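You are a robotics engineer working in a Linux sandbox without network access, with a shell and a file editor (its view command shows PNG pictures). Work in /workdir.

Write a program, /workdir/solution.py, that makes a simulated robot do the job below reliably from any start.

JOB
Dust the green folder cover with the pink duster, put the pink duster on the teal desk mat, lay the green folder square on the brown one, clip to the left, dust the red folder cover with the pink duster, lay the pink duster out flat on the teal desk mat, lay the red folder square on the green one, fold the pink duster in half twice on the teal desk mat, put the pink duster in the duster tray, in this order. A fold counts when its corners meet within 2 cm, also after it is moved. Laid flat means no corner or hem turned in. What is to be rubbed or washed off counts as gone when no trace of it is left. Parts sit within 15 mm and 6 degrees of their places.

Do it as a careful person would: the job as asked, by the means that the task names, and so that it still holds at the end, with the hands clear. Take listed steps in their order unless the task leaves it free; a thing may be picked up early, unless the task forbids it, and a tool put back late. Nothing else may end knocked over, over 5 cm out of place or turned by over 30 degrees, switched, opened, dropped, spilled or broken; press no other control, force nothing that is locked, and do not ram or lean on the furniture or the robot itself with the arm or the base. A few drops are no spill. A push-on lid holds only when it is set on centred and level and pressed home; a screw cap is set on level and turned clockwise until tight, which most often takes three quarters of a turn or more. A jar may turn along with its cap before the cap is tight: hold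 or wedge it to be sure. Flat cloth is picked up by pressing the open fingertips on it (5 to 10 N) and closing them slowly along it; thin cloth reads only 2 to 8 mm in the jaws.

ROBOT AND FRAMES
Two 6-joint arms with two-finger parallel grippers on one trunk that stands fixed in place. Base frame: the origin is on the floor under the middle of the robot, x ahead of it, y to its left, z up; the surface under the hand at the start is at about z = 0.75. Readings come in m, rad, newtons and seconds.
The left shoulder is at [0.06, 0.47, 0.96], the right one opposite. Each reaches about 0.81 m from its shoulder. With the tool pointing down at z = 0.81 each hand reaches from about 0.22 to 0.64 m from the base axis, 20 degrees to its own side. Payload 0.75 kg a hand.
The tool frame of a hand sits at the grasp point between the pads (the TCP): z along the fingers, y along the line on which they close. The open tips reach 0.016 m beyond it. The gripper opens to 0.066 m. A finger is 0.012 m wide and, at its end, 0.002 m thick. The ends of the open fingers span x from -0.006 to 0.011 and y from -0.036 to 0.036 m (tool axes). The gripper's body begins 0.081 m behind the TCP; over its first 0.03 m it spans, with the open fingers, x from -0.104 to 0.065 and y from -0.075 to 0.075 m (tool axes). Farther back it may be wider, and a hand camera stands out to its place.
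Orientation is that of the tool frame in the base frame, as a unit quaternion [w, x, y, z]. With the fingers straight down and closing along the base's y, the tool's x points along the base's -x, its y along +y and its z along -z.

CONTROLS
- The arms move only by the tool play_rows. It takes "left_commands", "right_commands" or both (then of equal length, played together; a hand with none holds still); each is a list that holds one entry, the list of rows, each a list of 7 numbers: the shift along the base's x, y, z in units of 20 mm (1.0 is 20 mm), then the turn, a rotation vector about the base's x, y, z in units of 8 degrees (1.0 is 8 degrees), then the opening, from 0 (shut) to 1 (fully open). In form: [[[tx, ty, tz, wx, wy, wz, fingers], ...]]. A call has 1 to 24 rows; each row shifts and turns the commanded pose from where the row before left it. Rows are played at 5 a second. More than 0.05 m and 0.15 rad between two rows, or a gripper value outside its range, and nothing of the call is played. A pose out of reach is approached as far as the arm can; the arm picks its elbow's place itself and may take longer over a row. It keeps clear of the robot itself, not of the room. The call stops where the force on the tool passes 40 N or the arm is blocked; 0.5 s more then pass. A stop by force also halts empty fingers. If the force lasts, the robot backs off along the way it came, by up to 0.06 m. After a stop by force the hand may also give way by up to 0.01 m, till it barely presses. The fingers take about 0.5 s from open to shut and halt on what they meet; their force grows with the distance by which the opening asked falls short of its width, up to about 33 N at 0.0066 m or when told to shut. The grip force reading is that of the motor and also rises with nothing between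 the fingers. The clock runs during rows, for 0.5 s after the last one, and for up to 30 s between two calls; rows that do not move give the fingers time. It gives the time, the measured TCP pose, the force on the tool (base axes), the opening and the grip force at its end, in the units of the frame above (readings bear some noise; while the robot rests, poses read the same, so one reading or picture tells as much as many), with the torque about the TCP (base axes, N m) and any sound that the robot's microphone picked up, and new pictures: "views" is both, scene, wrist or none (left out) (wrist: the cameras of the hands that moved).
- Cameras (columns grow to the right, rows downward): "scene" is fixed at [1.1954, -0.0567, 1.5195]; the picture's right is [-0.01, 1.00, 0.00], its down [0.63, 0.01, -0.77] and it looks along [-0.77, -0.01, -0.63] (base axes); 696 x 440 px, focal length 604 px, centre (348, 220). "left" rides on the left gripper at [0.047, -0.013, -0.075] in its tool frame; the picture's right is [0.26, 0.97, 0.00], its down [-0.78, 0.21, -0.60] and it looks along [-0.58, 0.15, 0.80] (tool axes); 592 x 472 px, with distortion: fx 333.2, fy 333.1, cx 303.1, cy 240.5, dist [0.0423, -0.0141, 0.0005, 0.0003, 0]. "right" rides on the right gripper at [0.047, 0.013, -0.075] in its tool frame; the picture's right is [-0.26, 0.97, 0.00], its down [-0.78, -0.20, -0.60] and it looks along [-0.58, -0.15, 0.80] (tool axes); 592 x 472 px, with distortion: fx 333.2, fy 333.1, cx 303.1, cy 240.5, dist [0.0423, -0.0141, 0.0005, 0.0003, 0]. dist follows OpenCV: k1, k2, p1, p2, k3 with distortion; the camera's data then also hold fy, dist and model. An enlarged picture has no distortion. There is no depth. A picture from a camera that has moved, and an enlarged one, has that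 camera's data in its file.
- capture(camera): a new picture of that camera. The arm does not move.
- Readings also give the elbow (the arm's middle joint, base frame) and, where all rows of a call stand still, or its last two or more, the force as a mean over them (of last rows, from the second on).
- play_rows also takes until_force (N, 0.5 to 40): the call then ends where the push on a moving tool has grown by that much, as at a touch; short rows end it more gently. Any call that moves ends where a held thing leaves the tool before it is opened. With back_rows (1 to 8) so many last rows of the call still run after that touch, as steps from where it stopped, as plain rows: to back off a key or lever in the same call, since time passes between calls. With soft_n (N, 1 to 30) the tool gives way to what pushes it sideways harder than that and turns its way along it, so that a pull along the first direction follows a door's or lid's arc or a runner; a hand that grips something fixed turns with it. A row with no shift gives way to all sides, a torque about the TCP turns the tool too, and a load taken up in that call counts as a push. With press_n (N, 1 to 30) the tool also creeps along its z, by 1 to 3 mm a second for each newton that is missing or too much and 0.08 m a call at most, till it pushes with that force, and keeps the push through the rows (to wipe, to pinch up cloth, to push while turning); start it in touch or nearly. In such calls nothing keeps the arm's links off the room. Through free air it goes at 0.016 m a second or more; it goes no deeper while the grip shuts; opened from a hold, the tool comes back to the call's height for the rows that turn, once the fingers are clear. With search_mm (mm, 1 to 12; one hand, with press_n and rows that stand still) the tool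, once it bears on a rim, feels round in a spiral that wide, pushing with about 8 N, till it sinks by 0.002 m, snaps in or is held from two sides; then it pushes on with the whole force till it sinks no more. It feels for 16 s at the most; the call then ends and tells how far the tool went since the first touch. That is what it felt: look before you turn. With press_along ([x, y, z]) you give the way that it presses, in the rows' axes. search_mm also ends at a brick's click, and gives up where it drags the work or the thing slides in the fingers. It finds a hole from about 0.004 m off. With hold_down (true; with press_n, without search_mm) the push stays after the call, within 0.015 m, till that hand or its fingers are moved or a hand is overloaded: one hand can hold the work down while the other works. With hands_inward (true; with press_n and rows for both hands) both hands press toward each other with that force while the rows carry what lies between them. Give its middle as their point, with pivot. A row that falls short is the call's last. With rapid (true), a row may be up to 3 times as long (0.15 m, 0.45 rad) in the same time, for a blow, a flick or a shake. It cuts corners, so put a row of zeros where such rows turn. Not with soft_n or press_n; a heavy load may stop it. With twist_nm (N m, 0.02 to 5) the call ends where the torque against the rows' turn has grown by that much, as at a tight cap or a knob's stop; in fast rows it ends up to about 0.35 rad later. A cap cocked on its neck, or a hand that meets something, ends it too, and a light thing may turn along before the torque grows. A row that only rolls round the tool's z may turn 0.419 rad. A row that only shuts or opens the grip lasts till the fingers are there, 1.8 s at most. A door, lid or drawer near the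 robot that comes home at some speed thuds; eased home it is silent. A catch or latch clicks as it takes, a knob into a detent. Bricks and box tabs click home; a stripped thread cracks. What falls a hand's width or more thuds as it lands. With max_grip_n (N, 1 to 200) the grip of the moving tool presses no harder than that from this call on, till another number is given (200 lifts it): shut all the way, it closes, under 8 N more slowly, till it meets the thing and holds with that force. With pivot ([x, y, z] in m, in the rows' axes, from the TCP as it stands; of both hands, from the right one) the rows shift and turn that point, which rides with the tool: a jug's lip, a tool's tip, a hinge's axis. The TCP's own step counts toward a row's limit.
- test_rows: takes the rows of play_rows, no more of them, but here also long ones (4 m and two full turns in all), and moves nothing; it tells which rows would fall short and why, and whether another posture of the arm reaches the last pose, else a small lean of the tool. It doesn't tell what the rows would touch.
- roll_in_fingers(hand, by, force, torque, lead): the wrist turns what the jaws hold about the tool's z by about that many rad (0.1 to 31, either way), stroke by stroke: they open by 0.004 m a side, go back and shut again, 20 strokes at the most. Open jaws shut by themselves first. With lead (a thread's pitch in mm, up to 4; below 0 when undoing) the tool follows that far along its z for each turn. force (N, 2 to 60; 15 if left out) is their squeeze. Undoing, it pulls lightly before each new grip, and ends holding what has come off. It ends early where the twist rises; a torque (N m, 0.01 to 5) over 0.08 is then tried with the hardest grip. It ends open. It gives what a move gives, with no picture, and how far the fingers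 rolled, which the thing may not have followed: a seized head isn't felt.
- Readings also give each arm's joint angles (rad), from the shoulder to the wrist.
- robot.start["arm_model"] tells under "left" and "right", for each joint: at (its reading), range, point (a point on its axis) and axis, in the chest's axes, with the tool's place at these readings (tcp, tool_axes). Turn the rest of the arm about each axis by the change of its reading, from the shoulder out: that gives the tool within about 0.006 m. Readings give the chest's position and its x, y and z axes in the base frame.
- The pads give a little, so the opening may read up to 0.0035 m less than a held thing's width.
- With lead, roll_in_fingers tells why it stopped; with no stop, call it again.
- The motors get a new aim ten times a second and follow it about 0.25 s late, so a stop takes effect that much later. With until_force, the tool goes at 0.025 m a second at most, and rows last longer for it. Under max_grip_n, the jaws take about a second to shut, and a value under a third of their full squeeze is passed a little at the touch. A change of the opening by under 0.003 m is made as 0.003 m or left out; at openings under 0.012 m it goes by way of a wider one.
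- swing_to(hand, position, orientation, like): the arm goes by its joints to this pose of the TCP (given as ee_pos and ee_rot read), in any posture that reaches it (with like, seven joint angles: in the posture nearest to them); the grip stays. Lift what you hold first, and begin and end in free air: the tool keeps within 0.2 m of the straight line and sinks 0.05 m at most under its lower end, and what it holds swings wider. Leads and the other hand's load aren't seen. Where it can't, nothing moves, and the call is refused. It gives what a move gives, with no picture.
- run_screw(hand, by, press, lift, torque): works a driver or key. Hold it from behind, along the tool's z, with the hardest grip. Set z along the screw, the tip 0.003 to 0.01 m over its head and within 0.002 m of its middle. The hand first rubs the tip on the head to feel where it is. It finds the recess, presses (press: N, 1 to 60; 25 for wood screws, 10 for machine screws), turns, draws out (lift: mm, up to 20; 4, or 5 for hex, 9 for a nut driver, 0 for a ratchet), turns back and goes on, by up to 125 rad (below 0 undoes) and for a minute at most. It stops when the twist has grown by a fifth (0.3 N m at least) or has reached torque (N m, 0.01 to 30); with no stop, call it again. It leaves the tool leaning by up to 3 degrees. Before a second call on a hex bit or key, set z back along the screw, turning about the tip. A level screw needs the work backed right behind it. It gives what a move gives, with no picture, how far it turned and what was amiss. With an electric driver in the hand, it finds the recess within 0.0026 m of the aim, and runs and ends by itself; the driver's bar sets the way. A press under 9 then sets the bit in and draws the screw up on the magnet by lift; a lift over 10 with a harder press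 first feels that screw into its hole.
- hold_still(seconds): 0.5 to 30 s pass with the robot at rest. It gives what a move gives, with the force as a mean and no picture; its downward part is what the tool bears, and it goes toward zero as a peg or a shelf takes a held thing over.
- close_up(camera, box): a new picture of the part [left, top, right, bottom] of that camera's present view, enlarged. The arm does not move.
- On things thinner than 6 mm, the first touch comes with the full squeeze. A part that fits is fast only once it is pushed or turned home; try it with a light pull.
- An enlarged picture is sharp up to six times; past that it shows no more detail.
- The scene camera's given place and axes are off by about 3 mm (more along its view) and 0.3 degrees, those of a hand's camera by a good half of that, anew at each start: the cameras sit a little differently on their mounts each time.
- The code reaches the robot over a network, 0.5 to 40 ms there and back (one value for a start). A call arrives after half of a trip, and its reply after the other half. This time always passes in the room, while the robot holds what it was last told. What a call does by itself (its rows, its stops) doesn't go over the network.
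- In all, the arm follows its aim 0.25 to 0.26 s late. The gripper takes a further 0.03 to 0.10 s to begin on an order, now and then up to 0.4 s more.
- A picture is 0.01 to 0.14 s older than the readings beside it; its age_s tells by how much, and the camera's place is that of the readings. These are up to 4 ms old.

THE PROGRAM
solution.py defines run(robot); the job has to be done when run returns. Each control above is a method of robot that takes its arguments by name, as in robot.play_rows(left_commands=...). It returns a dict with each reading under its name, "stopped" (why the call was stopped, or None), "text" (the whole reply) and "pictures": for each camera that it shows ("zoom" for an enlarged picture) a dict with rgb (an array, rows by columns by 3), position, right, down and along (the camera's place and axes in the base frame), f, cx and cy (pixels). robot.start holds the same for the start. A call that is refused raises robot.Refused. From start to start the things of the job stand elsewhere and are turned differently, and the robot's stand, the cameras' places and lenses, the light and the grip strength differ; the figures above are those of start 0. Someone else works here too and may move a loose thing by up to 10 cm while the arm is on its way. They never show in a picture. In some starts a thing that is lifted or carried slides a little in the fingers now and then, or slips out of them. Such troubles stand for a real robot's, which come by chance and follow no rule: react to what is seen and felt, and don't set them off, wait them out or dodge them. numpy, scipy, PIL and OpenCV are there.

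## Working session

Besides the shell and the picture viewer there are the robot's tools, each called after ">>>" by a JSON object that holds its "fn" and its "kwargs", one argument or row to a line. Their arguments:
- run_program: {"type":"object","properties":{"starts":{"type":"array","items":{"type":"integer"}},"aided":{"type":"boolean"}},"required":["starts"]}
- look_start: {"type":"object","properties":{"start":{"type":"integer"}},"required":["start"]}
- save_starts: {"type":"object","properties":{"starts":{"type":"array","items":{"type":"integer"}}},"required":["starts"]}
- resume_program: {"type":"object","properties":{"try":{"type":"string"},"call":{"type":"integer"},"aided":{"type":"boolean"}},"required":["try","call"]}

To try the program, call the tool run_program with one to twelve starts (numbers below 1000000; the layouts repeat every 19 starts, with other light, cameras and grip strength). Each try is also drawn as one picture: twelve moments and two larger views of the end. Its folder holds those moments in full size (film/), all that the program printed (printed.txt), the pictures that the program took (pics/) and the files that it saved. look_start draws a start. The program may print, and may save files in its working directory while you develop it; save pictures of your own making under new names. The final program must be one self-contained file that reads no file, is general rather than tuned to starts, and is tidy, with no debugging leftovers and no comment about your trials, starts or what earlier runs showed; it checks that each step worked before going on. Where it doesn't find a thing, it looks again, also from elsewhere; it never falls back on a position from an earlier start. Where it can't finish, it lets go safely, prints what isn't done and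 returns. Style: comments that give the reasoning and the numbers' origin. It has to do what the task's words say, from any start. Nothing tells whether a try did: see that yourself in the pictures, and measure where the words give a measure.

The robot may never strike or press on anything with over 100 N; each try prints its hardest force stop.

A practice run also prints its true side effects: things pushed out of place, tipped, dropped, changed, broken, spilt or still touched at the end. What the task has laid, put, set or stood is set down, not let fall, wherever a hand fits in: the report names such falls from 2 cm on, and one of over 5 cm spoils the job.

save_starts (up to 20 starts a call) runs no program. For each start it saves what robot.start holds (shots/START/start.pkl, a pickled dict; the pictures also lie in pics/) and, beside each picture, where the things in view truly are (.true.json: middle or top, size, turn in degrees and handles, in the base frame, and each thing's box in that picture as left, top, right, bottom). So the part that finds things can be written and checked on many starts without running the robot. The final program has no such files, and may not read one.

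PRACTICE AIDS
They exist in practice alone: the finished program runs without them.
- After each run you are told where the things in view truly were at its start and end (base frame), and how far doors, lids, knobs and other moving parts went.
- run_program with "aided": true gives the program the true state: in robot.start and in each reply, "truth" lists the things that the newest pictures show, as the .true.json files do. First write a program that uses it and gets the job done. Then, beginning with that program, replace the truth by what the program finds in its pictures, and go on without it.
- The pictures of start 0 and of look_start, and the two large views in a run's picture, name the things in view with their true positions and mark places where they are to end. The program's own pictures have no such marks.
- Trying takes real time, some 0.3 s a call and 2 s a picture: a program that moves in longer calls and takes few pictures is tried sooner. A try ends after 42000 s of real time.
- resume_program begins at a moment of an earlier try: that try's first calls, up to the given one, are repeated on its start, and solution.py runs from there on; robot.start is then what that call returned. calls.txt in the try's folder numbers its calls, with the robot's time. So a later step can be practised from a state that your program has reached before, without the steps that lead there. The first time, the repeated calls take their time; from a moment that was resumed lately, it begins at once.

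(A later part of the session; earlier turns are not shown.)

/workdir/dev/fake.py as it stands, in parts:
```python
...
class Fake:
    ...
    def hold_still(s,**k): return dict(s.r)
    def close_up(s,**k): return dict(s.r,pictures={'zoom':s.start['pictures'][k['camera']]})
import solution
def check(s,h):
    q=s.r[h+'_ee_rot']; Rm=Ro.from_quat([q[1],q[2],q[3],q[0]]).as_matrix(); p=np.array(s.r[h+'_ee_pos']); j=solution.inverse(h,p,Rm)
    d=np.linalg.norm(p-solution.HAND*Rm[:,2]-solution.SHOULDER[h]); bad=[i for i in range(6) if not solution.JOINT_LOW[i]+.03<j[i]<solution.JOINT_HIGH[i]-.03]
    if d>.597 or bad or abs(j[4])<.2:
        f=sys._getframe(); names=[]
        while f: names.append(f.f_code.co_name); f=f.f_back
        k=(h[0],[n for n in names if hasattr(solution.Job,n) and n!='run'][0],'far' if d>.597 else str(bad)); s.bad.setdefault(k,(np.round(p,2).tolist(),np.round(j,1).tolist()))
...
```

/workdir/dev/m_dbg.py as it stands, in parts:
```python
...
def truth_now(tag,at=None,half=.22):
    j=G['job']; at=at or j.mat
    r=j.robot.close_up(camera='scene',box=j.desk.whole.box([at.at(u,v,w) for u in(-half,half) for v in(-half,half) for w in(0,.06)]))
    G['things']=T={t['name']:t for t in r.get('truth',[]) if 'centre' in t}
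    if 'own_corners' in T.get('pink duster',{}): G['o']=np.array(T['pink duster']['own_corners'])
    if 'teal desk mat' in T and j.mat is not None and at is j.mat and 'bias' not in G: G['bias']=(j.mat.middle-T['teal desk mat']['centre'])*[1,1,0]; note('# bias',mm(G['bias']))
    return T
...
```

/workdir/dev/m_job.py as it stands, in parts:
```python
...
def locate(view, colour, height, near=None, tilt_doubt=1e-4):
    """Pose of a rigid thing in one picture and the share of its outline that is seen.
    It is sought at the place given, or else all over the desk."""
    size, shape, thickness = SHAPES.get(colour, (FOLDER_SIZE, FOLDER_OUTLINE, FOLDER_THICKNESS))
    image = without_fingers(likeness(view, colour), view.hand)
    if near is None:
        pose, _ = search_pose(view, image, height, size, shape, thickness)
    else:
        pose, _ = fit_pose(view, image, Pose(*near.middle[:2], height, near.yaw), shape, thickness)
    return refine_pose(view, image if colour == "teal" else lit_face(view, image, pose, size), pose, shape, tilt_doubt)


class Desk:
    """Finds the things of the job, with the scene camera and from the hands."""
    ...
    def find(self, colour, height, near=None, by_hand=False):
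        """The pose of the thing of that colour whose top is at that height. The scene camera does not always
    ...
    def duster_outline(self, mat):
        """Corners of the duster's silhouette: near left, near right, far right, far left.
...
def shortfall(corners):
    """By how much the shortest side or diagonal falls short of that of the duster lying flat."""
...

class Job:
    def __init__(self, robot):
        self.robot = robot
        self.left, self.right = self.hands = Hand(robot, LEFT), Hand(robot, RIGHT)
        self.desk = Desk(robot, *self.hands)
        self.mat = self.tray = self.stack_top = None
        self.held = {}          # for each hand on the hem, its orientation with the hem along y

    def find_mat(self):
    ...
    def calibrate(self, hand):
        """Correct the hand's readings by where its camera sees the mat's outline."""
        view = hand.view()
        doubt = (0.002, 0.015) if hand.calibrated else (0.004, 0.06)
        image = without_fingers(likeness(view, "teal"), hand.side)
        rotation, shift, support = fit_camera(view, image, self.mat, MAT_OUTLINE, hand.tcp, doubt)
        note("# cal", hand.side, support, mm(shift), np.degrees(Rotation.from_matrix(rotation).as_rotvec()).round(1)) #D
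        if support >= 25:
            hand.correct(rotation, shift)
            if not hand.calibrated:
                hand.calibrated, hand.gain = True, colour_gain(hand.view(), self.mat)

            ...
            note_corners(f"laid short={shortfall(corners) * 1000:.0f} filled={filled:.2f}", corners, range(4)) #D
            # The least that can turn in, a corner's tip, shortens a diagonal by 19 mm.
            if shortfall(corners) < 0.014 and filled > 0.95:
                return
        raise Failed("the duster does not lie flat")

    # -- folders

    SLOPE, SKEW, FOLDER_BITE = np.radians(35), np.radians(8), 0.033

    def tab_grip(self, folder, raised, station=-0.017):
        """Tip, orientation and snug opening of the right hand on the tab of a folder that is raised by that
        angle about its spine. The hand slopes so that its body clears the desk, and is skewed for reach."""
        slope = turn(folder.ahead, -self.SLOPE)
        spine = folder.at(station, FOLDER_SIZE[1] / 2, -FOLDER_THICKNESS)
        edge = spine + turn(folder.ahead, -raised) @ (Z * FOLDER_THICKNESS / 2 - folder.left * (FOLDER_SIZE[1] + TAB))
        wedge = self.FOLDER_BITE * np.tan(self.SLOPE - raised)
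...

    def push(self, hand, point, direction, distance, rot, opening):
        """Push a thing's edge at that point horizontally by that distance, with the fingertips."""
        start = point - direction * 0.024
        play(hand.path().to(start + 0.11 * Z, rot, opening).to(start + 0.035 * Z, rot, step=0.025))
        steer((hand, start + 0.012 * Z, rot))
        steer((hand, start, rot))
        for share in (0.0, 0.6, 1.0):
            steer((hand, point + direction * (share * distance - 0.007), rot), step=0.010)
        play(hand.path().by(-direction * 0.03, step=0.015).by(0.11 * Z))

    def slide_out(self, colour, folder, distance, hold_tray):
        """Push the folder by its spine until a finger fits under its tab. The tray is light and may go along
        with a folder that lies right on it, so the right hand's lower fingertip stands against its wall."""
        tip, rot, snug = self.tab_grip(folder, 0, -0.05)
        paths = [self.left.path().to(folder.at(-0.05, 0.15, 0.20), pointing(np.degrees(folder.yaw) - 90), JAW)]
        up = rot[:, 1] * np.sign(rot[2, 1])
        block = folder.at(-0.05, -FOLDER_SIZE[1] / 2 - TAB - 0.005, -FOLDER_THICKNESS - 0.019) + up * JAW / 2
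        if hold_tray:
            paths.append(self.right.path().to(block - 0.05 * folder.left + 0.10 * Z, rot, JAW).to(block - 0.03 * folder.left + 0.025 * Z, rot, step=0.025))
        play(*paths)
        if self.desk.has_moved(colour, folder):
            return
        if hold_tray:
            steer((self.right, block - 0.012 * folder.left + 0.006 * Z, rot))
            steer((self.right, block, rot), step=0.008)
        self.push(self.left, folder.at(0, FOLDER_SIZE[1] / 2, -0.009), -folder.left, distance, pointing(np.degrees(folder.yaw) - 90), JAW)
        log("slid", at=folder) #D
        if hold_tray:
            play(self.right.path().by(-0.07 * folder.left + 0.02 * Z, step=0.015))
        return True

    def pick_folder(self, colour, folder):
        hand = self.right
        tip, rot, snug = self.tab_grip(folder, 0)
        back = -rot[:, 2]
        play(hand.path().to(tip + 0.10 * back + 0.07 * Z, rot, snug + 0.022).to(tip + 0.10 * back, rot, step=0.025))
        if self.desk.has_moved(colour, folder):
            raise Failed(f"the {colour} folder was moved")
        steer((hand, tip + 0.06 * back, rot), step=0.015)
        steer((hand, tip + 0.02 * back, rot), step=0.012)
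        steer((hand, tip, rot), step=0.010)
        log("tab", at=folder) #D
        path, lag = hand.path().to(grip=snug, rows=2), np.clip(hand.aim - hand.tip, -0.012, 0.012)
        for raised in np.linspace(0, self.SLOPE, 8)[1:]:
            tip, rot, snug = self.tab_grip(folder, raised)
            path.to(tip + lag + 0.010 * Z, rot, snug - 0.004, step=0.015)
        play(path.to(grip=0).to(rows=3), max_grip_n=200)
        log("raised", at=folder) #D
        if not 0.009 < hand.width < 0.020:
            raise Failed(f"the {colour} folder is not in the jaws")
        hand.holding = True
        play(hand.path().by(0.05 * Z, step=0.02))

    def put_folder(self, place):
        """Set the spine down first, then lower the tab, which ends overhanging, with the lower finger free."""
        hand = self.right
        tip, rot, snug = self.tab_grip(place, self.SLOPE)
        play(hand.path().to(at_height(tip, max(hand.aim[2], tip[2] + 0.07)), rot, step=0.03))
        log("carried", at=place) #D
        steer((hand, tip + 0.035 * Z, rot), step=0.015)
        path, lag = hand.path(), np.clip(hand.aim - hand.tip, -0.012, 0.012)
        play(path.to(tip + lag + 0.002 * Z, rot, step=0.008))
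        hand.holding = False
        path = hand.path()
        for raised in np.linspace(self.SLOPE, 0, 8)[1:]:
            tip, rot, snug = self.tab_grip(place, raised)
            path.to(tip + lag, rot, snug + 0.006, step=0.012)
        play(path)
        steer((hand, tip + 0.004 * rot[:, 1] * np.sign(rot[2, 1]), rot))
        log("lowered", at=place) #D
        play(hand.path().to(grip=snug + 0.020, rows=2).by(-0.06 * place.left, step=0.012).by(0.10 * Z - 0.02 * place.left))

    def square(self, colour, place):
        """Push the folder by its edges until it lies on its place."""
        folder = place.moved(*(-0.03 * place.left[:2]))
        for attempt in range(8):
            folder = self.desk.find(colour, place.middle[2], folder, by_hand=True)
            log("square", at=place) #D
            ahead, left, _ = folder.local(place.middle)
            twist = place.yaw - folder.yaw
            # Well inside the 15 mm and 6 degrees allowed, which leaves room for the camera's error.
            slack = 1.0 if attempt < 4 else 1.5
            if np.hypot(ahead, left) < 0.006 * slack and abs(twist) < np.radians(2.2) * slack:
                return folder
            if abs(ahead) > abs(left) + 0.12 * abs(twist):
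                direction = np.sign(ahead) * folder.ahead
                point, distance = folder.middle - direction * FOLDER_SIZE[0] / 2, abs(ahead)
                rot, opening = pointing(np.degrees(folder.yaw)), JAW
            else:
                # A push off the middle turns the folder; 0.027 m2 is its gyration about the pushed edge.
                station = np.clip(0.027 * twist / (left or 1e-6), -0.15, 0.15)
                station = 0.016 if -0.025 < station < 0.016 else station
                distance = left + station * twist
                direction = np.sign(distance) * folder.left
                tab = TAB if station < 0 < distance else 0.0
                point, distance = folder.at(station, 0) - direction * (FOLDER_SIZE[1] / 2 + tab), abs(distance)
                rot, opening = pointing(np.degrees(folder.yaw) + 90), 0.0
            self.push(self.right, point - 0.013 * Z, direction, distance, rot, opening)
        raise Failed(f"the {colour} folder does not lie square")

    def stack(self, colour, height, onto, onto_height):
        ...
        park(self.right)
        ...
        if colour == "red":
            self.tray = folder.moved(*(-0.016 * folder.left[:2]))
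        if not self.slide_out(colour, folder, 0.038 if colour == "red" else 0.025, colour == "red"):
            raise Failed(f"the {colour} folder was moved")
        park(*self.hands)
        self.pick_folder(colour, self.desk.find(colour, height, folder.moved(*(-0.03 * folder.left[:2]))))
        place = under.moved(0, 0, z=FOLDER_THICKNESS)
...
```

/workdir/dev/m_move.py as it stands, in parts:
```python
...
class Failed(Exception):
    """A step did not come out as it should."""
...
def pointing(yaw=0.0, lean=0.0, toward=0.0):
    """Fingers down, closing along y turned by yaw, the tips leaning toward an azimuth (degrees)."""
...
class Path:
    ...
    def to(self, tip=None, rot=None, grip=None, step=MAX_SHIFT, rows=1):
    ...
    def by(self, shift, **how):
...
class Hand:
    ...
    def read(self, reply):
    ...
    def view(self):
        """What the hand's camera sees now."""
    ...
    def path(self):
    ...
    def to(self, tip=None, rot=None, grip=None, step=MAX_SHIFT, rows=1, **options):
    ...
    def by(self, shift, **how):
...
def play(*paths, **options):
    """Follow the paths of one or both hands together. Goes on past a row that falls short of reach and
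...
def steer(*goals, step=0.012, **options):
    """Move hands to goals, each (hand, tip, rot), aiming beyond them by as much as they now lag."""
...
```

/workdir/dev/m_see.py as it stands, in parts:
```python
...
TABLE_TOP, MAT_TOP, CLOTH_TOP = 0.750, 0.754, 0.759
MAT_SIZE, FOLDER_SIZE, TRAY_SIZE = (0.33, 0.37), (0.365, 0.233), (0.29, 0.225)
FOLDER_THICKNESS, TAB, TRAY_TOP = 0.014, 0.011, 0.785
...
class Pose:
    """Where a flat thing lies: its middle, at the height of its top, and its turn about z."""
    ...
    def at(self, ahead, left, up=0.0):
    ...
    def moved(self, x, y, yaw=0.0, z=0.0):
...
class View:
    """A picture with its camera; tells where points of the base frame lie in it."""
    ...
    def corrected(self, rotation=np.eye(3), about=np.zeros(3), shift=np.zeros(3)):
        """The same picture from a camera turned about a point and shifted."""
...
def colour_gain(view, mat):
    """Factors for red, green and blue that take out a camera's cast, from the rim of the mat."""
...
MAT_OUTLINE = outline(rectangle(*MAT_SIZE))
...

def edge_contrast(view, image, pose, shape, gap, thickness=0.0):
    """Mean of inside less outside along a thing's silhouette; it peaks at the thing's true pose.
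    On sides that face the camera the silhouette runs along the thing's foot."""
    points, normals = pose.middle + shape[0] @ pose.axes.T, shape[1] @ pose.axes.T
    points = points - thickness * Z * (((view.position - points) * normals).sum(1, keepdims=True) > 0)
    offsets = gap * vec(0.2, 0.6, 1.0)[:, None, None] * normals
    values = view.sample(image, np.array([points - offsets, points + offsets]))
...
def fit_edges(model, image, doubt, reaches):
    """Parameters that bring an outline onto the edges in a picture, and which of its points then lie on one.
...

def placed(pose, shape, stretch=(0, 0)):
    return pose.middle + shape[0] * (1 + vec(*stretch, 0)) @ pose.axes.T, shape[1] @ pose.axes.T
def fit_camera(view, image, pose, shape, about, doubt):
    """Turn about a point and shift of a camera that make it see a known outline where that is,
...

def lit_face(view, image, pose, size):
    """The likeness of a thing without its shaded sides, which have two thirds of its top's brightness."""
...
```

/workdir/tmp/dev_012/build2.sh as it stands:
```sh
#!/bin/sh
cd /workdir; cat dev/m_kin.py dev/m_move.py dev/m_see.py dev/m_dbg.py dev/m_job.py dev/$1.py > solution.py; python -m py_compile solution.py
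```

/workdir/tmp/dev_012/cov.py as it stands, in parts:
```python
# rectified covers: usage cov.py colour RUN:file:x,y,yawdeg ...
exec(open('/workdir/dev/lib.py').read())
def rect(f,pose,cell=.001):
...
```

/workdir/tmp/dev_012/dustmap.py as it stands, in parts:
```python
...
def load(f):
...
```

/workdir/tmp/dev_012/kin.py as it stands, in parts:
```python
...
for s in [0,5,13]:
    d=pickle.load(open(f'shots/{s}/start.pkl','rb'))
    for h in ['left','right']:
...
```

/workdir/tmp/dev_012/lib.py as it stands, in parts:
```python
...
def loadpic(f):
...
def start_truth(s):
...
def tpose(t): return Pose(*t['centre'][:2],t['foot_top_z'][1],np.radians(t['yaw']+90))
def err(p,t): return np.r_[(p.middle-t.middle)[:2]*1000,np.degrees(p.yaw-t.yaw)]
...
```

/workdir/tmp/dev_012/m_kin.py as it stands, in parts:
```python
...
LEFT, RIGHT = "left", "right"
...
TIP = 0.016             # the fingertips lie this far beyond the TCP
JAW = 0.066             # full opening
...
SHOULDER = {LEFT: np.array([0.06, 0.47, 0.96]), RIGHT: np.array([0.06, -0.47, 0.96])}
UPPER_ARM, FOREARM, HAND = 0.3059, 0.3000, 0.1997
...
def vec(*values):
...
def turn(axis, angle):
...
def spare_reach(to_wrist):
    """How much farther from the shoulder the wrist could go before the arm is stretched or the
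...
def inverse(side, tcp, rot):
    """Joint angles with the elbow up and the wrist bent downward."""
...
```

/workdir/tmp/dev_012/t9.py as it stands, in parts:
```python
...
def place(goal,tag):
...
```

```bash
cd /workdir && python - <<'E'
s=open('dev/m_see.py').read()
s=s.replace('''    points, normals = pose.middle + shape[0] @ pose.axes.T, shape[1] @ pose.axes.T
    points = points - thickness * Z * (((view.position - points) * normals).sum(1, keepdims=True) > 0)
    offsets''','''    points, normals = silhouette(view, pose, shape, thickness)
    offsets''')
s=s.replace('''def edge_contrast(view, image, pose, shape, gap, thickness=0.0):
    """Mean of inside less outside along a thing's silhouette; it peaks at the thing's true pose.
    On sides that face the camera the silhouette runs along the thing's foot."""''','''def silhouette(view, pose, shape, thickness, stretch=(0, 0)):
    """A thing's outline in the base frame; on sides that face the camera it runs along the thing's foot."""
    points, normals = pose.middle + shape[0] * (1 + vec(*stretch, 0)) @ pose.axes.T, shape[1] @ pose.axes.T
    return points - thickness * Z * (((view.position - points) * normals).sum(1, keepdims=True) > 0), normals


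def edge_contrast(view, image, pose, shape, gap, thickness):
    """Mean of inside less outside along a thing's silhouette; it peaks at the thing's true pose."""''')
i=s.index('def placed('); j=s.index('def lit_face(')
s=s[:i]+'''def fit_camera(view, image, mat, about, doubt):
    """Turn about a point and shift of a camera that make it see the mat where that is,
    and the number of outline points that agree."""
    def model(change):
        return view.corrected(turn(change[3:], 1), about, change[:3]), *silhouette(view, mat, MAT_OUTLINE, MAT_TOP - TABLE_TOP)

    change, found = fit_edges(model, image, np.repeat(doubt, 3), (45, 30, 16, 8, 5, 4))
    return turn(change[3:], 1), change[:3], found.sum()


def refine_pose(view, image, pose, shape, thickness, tilt_doubt):
    """The pose from the edges alone, and the share of the outline that is seen. The size may be off by
    the percent that the camera's place makes of it, and the camera may be tilted by about tilt_doubt."""
    def model(change):
        tilted = view.corrected(turn(vec(*change[5:], 0), 1), view.position)
        return tilted, *silhouette(view, pose.moved(*change[:3]), shape, thickness, change[3:5])

    change, found = fit_edges(model, image, vec(0.03, 0.03, 0.1, 0.006, 0.006, tilt_doubt, tilt_doubt), (20, 12, 7, 4))
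    return pose.moved(*change[:3]), found.mean()


'''+s[j:]
open('dev/m_see.py','w').write(s)
s=open('dev/m_job.py').read()
s=s.replace("fit_camera(view, image, self.mat, MAT_OUTLINE, hand.tcp, doubt)","fit_camera(view, image, self.mat, hand.tcp, doubt)")
s=s.replace('''    return refine_pose(view, image if colour == "teal" else lit_face(view, image, pose, size), pose, shape, tilt_doubt)
''','''    if colour != "teal":
        image, thickness = lit_face(view, image, pose, size), 0.0
    pose, share = refine_pose(view, image, pose, shape, thickness, tilt_doubt)
    # Beyond the arms' reach there are other things of like colours.
    return pose, share * (pose.middle[0] < 0.70)
''')
s=s.replace('''            twist = place.yaw - folder.yaw
''','''            twist = place.yaw - folder.yaw
            if np.hypot(ahead, left) > 0.13:
                raise Failed(f"the {colour} folder is not on the stack")
''')
open('dev/m_job.py','w').write(s)
E
cat > tmp/q.py <<'E'
exec(open('/workdir/dev/lib.py').read())
src=open('dev/m_job.py').read(); exec(src[:src.index('class Job')])
def note(*a): pass
# zoomed pictures of run 012: mat, duster corners and tray against the truth
class R:
    def close_up(s,**k): return {'pictures':{'zoom':s.pic}}
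for s in (0,1,2,3,6,8,9,10,11,13):
    d=pickle.load(open(f'shots/{s}/start.pkl','rb')); T=start_truth(s); r=R(); r.start=d; r.pic=loadpic(f'runs/012_start{s}/pics/003_zoom.png')
    D=Desk(r,None,None); t=tpose(T['teal desk mat']); m,sh=locate(View(r.pic),'teal',MAT_TOP,t); D.gain=colour_gain(View(r.pic),m)
    c,f=D.duster_outline(m); o=np.array(T['pink duster']['own_corners'])
    print(s,err(m,t),round(sh,2),((c-o-(m.middle-t.middle))[:,:2]*1000).round().astype(int).tolist(),round(f,2),round(shortfall(c)*1000),round(shortfall(o)*1000))
v=View(loadpic('runs/012_start3/pics/154_zoom.png')); print(err(locate(v,'pale',TRAY_TOP,Pose(.43,.23,.785,.06))[0],Pose(.437,.225,.785,.052)),locate(v,'pale',TRAY_TOP,Pose(.43,.23,.785,.06))[1])
E
python tmp/q.py; dev/build2.sh x2 && python dev/fake.py 13 10 11
```

```text
0 [10.2  5.3  0. ] 1.0 [[-2, -2], [-2, -1], [-2, 0], [-4, 0]] 1.01 19 19
1 [ 6.3 -3.9 -0.8] 0.99 [[1, 2], [-5, 6], [-2, 4], [-14, 0]] 1.06 23 18
2 [-3.6 -8.1  0. ] 1.0 [[-3, 1], [-2, 3], [1, 4], [-9, 2]] 1.05 21 19
3 [-3.2 -1.6 -0. ] 1.0 [[-1, -1], [-3, -1], [-3, 0], [-4, 0]] 1.01 18 19
6 [-0.3 -4.  -0.2] 1.0 [[-1, -1], [-5, -3], [-3, -2], [-5, 0]] 1.01 16 19
8 [-2.2  0.   0.1] 0.99 [[-2, 2], [-5, 1], [-2, 0], [-12, 1]] 1.04 17 19
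9 [-4.2  8.5 -0.3] 1.0 [[-3, 1], [-6, -3], [-1, -2], [-1, -1]] 1.01 17 19
10 [-1.5 -4.8  0.6] 0.98 [[-2, 1], [-3, 2], [-1, 5], [-6, 2]] 1.03 21 19
11 [ 3.6  0.  -0.2] 1.0 [[-1, 0], [-2, -1], [0, 0], [-2, 1]] 1.01 18 19
13 [ 0.1  2.3 -0.6] 1.0 [[-2, 2], [-3, 0], [0, 0], [-7, 2]] 1.03 17 19
[ 0.9 -3.5 -0. ] 0.875
stack Failed('the green folder is not on the stack')
first_fold Failed("the duster's lower half does not lie flat")
13 t 96
    ('r', 'pick_folder', '[1]') ([0.49, 0.14, 0.8], [0.9, 1.2, 0.9, 2.2, 0.3, -1.0])
    ('r', 'pick_folder', '[]') ([0.49, 0.18, 0.94], [0.9, 1.1, 0.7, 1.8, 0.2, -0.5])
stack Failed('the green folder is not on the stack')
first_fold Failed("the duster's lower half does not lie flat")
10 t 97
stack Failed('the green folder is not on the stack')
second_fold Failed("the folded duster's other end was not found")
11 t 106
```

```bash
cd /workdir && cat > tmp/q.py <<'E'
exec(open('/workdir/dev/lib.py').read())
src=open('dev/m_job.py').read(); exec(src)
np.set_printoptions(precision=2)
j=Job.__new__(Job)
for s in (11,13,17,2,18,3):
    T=start_truth(s)
    for n,pushes in(('green folder',(.025,.045)),('red folder',(.038,.058))):
        g=tpose(T[n]); o=[]
        for p in pushes:
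            for raised,up in((0,0),(j.SLOPE,.01),(j.SLOPE,.06)):
                tip,rot,_=j.tab_grip(g.moved(0,-p),raised); tip=tip+up*Z
                q=inverse(RIGHT,tip-TIP*rot[:,2],rot); o.append('%3d q5=%.2f q4=%.1f'%(spare_reach(tip-.216*rot[:,2]-SHOULDER[RIGHT])*1000,q[4],q[3]))
        print(s,n[:3],' | '.join(o))
E
python tmp/q.py
```

```text
11 gre  -7 q5=0.61 q4=0.9 | -39 q5=0.91 q4=0.6 | -49 q5=0.98 q4=0.5 |   5 q5=0.57 q4=1.0 | -24 q5=0.93 q4=0.6 | -34 q5=0.99 q4=0.5
11 red -23 q5=0.63 q4=0.8 | -46 q5=0.87 q4=0.5 | -55 q5=0.94 q4=0.5 |  -5 q5=0.56 q4=1.0 | -31 q5=0.88 q4=0.6 | -40 q5=0.95 q4=0.5
13 gre  -3 q5=0.58 q4=0.9 | -35 q5=0.91 q4=0.6 | -45 q5=0.98 q4=0.5 |   8 q5=0.56 q4=1.1 | -20 q5=0.92 q4=0.6 | -30 q5=0.99 q4=0.5
13 red -17 q5=0.59 q4=0.8 | -42 q5=0.87 q4=0.5 | -51 q5=0.94 q4=0.5 |  -2 q5=0.54 q4=1.0 | -27 q5=0.88 q4=0.5 | -36 q5=0.95 q4=0.5
17 gre  -2 q5=0.57 q4=0.9 | -34 q5=0.90 q4=0.5 | -44 q5=0.97 q4=0.5 |   8 q5=0.54 q4=1.1 | -19 q5=0.92 q4=0.6 | -29 q5=0.98 q4=0.5
17 red -17 q5=0.58 q4=0.8 | -43 q5=0.86 q4=0.5 | -51 q5=0.93 q4=0.5 |  -2 q5=0.52 q4=1.0 | -27 q5=0.87 q4=0.5 | -36 q5=0.94 q4=0.5
2 gre   4 q5=0.52 q4=1.0 | -27 q5=0.89 q4=0.5 | -37 q5=0.96 q4=0.5 |  14 q5=0.50 q4=1.1 | -11 q5=0.81 q4=0.6 | -22 q5=0.97 q4=0.5
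2 red  -8 q5=0.52 q4=0.9 | -35 q5=0.85 q4=0.5 | -44 q5=0.92 q4=0.5 |   4 q5=0.48 q4=1.1 | -19 q5=0.86 q4=0.5 | -28 q5=0.93 q4=0.5
18 gre   2 q5=0.56 q4=1.0 | -28 q5=0.91 q4=0.6 | -38 q5=0.98 q4=0.5 |  13 q5=0.54 q4=1.1 | -12 q5=0.84 q4=0.6 | -22 q5=1.00 q4=0.5
18 red  -9 q5=0.55 q4=0.9 | -35 q5=0.87 q4=0.5 | -44 q5=0.94 q4=0.5 |   3 q5=0.52 q4=1.1 | -19 q5=0.88 q4=0.5 | -28 q5=0.95 q4=0.5
3 gre  32 q5=0.54 q4=1.4 |  24 q5=0.69 q4=0.8 |  13 q5=0.79 q4=0.7 |  38 q5=0.55 q4=1.4 |  39 q5=0.66 q4=0.9 |  28 q5=0.75 q4=0.8
3 red  24 q5=0.51 q4=1.4 |  18 q5=0.66 q4=0.8 |   8 q5=0.76 q4=0.7 |  31 q5=0.52 q4=1.4 |  33 q5=0.63 q4=0.9 |  23 q5=0.72 q4=0.8
```

```bash
cd /workdir && python - <<'E'
s=open('dev/m_job.py').read()
i=s.index('    SLOPE, SKEW, FOLDER_BITE'); j=s.index('    def push(')
s=s[:i]+'''    SLOPE, CARRY_SLOPE, SKEW, FOLDER_BITE = np.radians(35), np.radians(20), np.radians(8), 0.033

    def tab_grip(self, folder, share, station=-0.017):
        """Tip, orientation and snug opening of the right hand on a folder's tab. At share 0 the folder lies flat
        and the hand slopes, so that its body clears the desk. Toward share 1 the folder is raised about its
        spine and the hand flattens until the jaws lie along it. The hand is skewed a little for reach."""
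        raised, slope = share * self.CARRY_SLOPE, self.SLOPE + share * (self.CARRY_SLOPE - self.SLOPE)
        spine = folder.at(station, FOLDER_SIZE[1] / 2, -FOLDER_THICKNESS)
        edge = spine + turn(folder.ahead, -raised) @ (Z * FOLDER_THICKNESS / 2 - folder.left * (FOLDER_SIZE[1] + TAB))
        wedge, sloped = self.FOLDER_BITE * np.tan(slope - raised), turn(folder.ahead, -slope)
        tip = edge + sloped @ (self.FOLDER_BITE * (folder.left + np.tan(self.SKEW) * folder.ahead) + Z * wedge / 2)
        return tip, sloped @ folder.axes @ turn(Z, -self.SKEW) @ pointing(0, 90, 90), FOLDER_THICKNESS + wedge

'''+s[j:]
s=s.replace('''        for raised in np.linspace(0, self.SLOPE, 8)[1:]:
            tip, rot, snug = self.tab_grip(folder, raised)
            path.to(tip + lag + 0.010 * Z, rot, snug - 0.004, step=0.015)''','''        for share in np.linspace(0, 1, 8)[1:]:
            tip, rot, snug = self.tab_grip(folder, share)
            path.to(tip + lag + 0.010 * Z, rot, snug - 0.004, step=0.015)''')
s=s.replace("self.tab_grip(place, self.SLOPE)","self.tab_grip(place, 1)")
s=s.replace('''        for raised in np.linspace(self.SLOPE, 0, 8)[1:]:
            tip, rot, snug = self.tab_grip(place, raised)''','''        for share in np.linspace(1, 0, 8)[1:]:
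            tip, rot, snug = self.tab_grip(place, share)''')
s=s.replace('''        if not self.slide_out(colour, folder, 0.038 if colour == "red" else 0.025, colour == "red"):''','''        # Far folders are slid farther, until the right hand reaches the tab.
        for distance in np.arange(0.038 if colour == "red" else 0.025, 0.064, 0.004):
            tip, rot, _ = self.tab_grip(folder.moved(*(-distance * folder.left[:2])), 0)
            if spare_reach(tip - (TIP + HAND) * rot[:, 2] - SHOULDER[RIGHT]) > 0.004:
                break
        if not self.slide_out(colour, folder, distance, colour == "red"):''')
s=s.replace("self.desk.find(colour, height, folder.moved(*(-0.03 * folder.left[:2])))","self.desk.find(colour, height, folder.moved(*(-distance * folder.left[:2])))")
s=s.replace("tip[2] + 0.07)), rot, step=0.03))","tip[2] + 0.08)), rot, step=0.03))").replace("steer((hand, tip + 0.035 * Z, rot), step=0.015)","steer((hand, tip + 0.04 * Z, rot), step=0.015)")
s=s.replace("play(hand.path().by(0.05 * Z, step=0.02))","play(hand.path().by(0.055 * Z - 0.015 * folder.left, step=0.02))")
open('dev/m_job.py','w').write(s)
E
cat > tmp/q.py <<'E'
exec(open('/workdir/dev/lib.py').read())
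src=open('dev/m_job.py').read(); exec(src)
j=Job.__new__(Job)
def st(tip,rot):
    q=inverse(RIGHT,tip-TIP*rot[:,2],rot); return '%3d q5=%.2f q4=%.1f'%(spare_reach(tip-.216*rot[:,2]-SHOULDER[RIGHT])*1000,q[4],q[3])
for s in (11,13,2,3,10,9):
    T=start_truth(s); m=tpose(T['teal desk mat']); b=Pose(m.middle[0]-.01,m.middle[1]-.335-.035,.792,0)
    for n,p in(('green folder',.045 if s>10 else .025),('red folder',.062 if s>10 else .045)):
        g=tpose(T[n]); o=[]
        for F,sh,up in((g.moved(0,-p),0,0),(g.moved(0,-p),1,.01),(g.moved(0,-p-.015),1,.065),(b,1,.08),(b,1,0),(b,0,0)):
            tip,rot,_=j.tab_grip(F,sh); o.append(st(tip+up*Z,rot))
        tip,rot,_=j.tab_grip(g,0,-.05); up=rot[:,1]*np.sign(rot[2,1]); o.append('block '+st(g.at(-.05,-.1325,-.033)+up*JAW/2,rot))
        print(s,n[:3],' | '.join(o))
E
python tmp/q.py
```

```text
11 gre   5 q5=0.57 q4=1.0 |  22 q5=0.60 q4=1.5 |  29 q5=0.62 q4=1.4 |  87 q5=1.73 q4=1.0 |  63 q5=1.63 q4=1.0 |  55 q5=1.35 q4=0.9 | block  12 q5=0.50 q4=1.0
11 red  -3 q5=0.55 q4=1.0 |  15 q5=0.56 q4=1.5 |  26 q5=0.59 q4=1.4 |  87 q5=1.73 q4=1.0 |  63 q5=1.63 q4=1.0 |  55 q5=1.35 q4=0.9 | block  -7 q5=0.52 q4=0.8
13 gre   8 q5=0.56 q4=1.1 |  24 q5=0.59 q4=1.5 |  34 q5=0.62 q4=1.4 |  60 q5=1.75 q4=1.1 |  39 q5=1.68 q4=1.1 |  32 q5=1.44 q4=0.9 | block  15 q5=0.49 q4=1.1
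13 red   0 q5=0.53 q4=1.0 |  17 q5=0.55 q4=1.5 |  30 q5=0.58 q4=1.4 |  60 q5=1.75 q4=1.1 |  39 q5=1.68 q4=1.1 |  32 q5=1.44 q4=0.9 | block  -3 q5=0.50 q4=0.9
2 gre   4 q5=0.52 q4=1.0 |  21 q5=0.53 q4=1.5 |  29 q5=0.56 q4=1.4 |  87 q5=1.73 q4=1.0 |  63 q5=1.63 q4=1.0 |  55 q5=1.35 q4=0.9 | block  19 q5=0.44 q4=1.1
2 red  -3 q5=0.50 q4=1.0 |  15 q5=0.50 q4=1.5 |  27 q5=0.52 q4=1.4 |  87 q5=1.73 q4=1.0 |  63 q5=1.63 q4=1.0 |  55 q5=1.35 q4=0.9 | block   1 q5=0.44 q4=0.9
3 gre  32 q5=0.54 q4=1.4 |  47 q5=0.66 q4=1.7 |  65 q5=0.67 q4=1.6 |  86 q5=1.83 q4=0.9 |  62 q5=1.72 q4=0.9 |  54 q5=1.43 q4=0.8 | block  44 q5=0.49 q4=1.5
3 red  27 q5=0.51 q4=1.4 |  42 q5=0.63 q4=1.8 |  62 q5=0.63 q4=1.6 |  86 q5=1.83 q4=0.9 |  62 q5=1.72 q4=0.9 |  54 q5=1.43 q4=0.8 | block  32 q5=0.44 q4=1.4
10 gre  76 q5=0.57 q4=2.0 |  93 q5=0.76 q4=2.1 | 115 q5=0.73 q4=1.9 |  49 q5=2.06 q4=0.9 |  30 q5=1.96 q4=0.8 |  25 q5=1.68 q4=0.7 | block  86 q5=0.55 q4=2.1
10 red  70 q5=0.56 q4=2.1 |  88 q5=0.76 q4=2.2 | 110 q5=0.71 q4=2.0 |  49 q5=2.06 q4=0.9 |  30 q5=1.96 q4=0.8 |  25 q5=1.68 q4=0.7 | block  75 q5=0.50 q4=2.2
9 gre  43 q5=0.60 q4=1.5 |  58 q5=0.74 q4=1.7 |  76 q5=0.75 q4=1.6 |  67 q5=1.95 q4=0.9 |  45 q5=1.84 q4=0.9 |  39 q5=1.56 q4=0.7 | block  55 q5=0.56 q4=1.6
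9 red  38 q5=0.57 q4=1.5 |  54 q5=0.72 q4=1.8 |  73 q5=0.72 q4=1.7 |  67 q5=1.95 q4=0.9 |  45 q5=1.84 q4=0.9 |  39 q5=1.56 q4=0.7 | block  45 q5=0.50 q4=1.6
```

```bash
cd /workdir && sed -i 's/-FOLDER_THICKNESS - 0.019) + up/-FOLDER_THICKNESS - 0.023) + up/' dev/m_job.py && sed -i 's/abs(j\[4\])<.2:/abs(j[4])<.3:/' dev/fake.py && dev/build2.sh x2 && python dev/fake.py 13 10 3
```

```text
stack Failed('the green folder is not on the stack')
first_fold Failed("the duster's lower half does not lie flat")
13 t 94
    ('r', 'pick_folder', '[]') ([0.49, 0.14, 0.81], [0.9, 1.2, 0.9, 1.9, 0.3, -0.7])
    ('r', 'pick_folder', '[1]') ([0.49, 0.14, 0.8], [0.9, 1.2, 0.9, 2.2, 0.3, -1.0])
stack Failed('the green folder is not on the stack')
first_fold Failed("the duster's lower half does not lie flat")
10 t 95
stack Failed('the green folder is not on the stack')
first_fold Failed("the duster's lower half does not lie flat")
3 t 91
```

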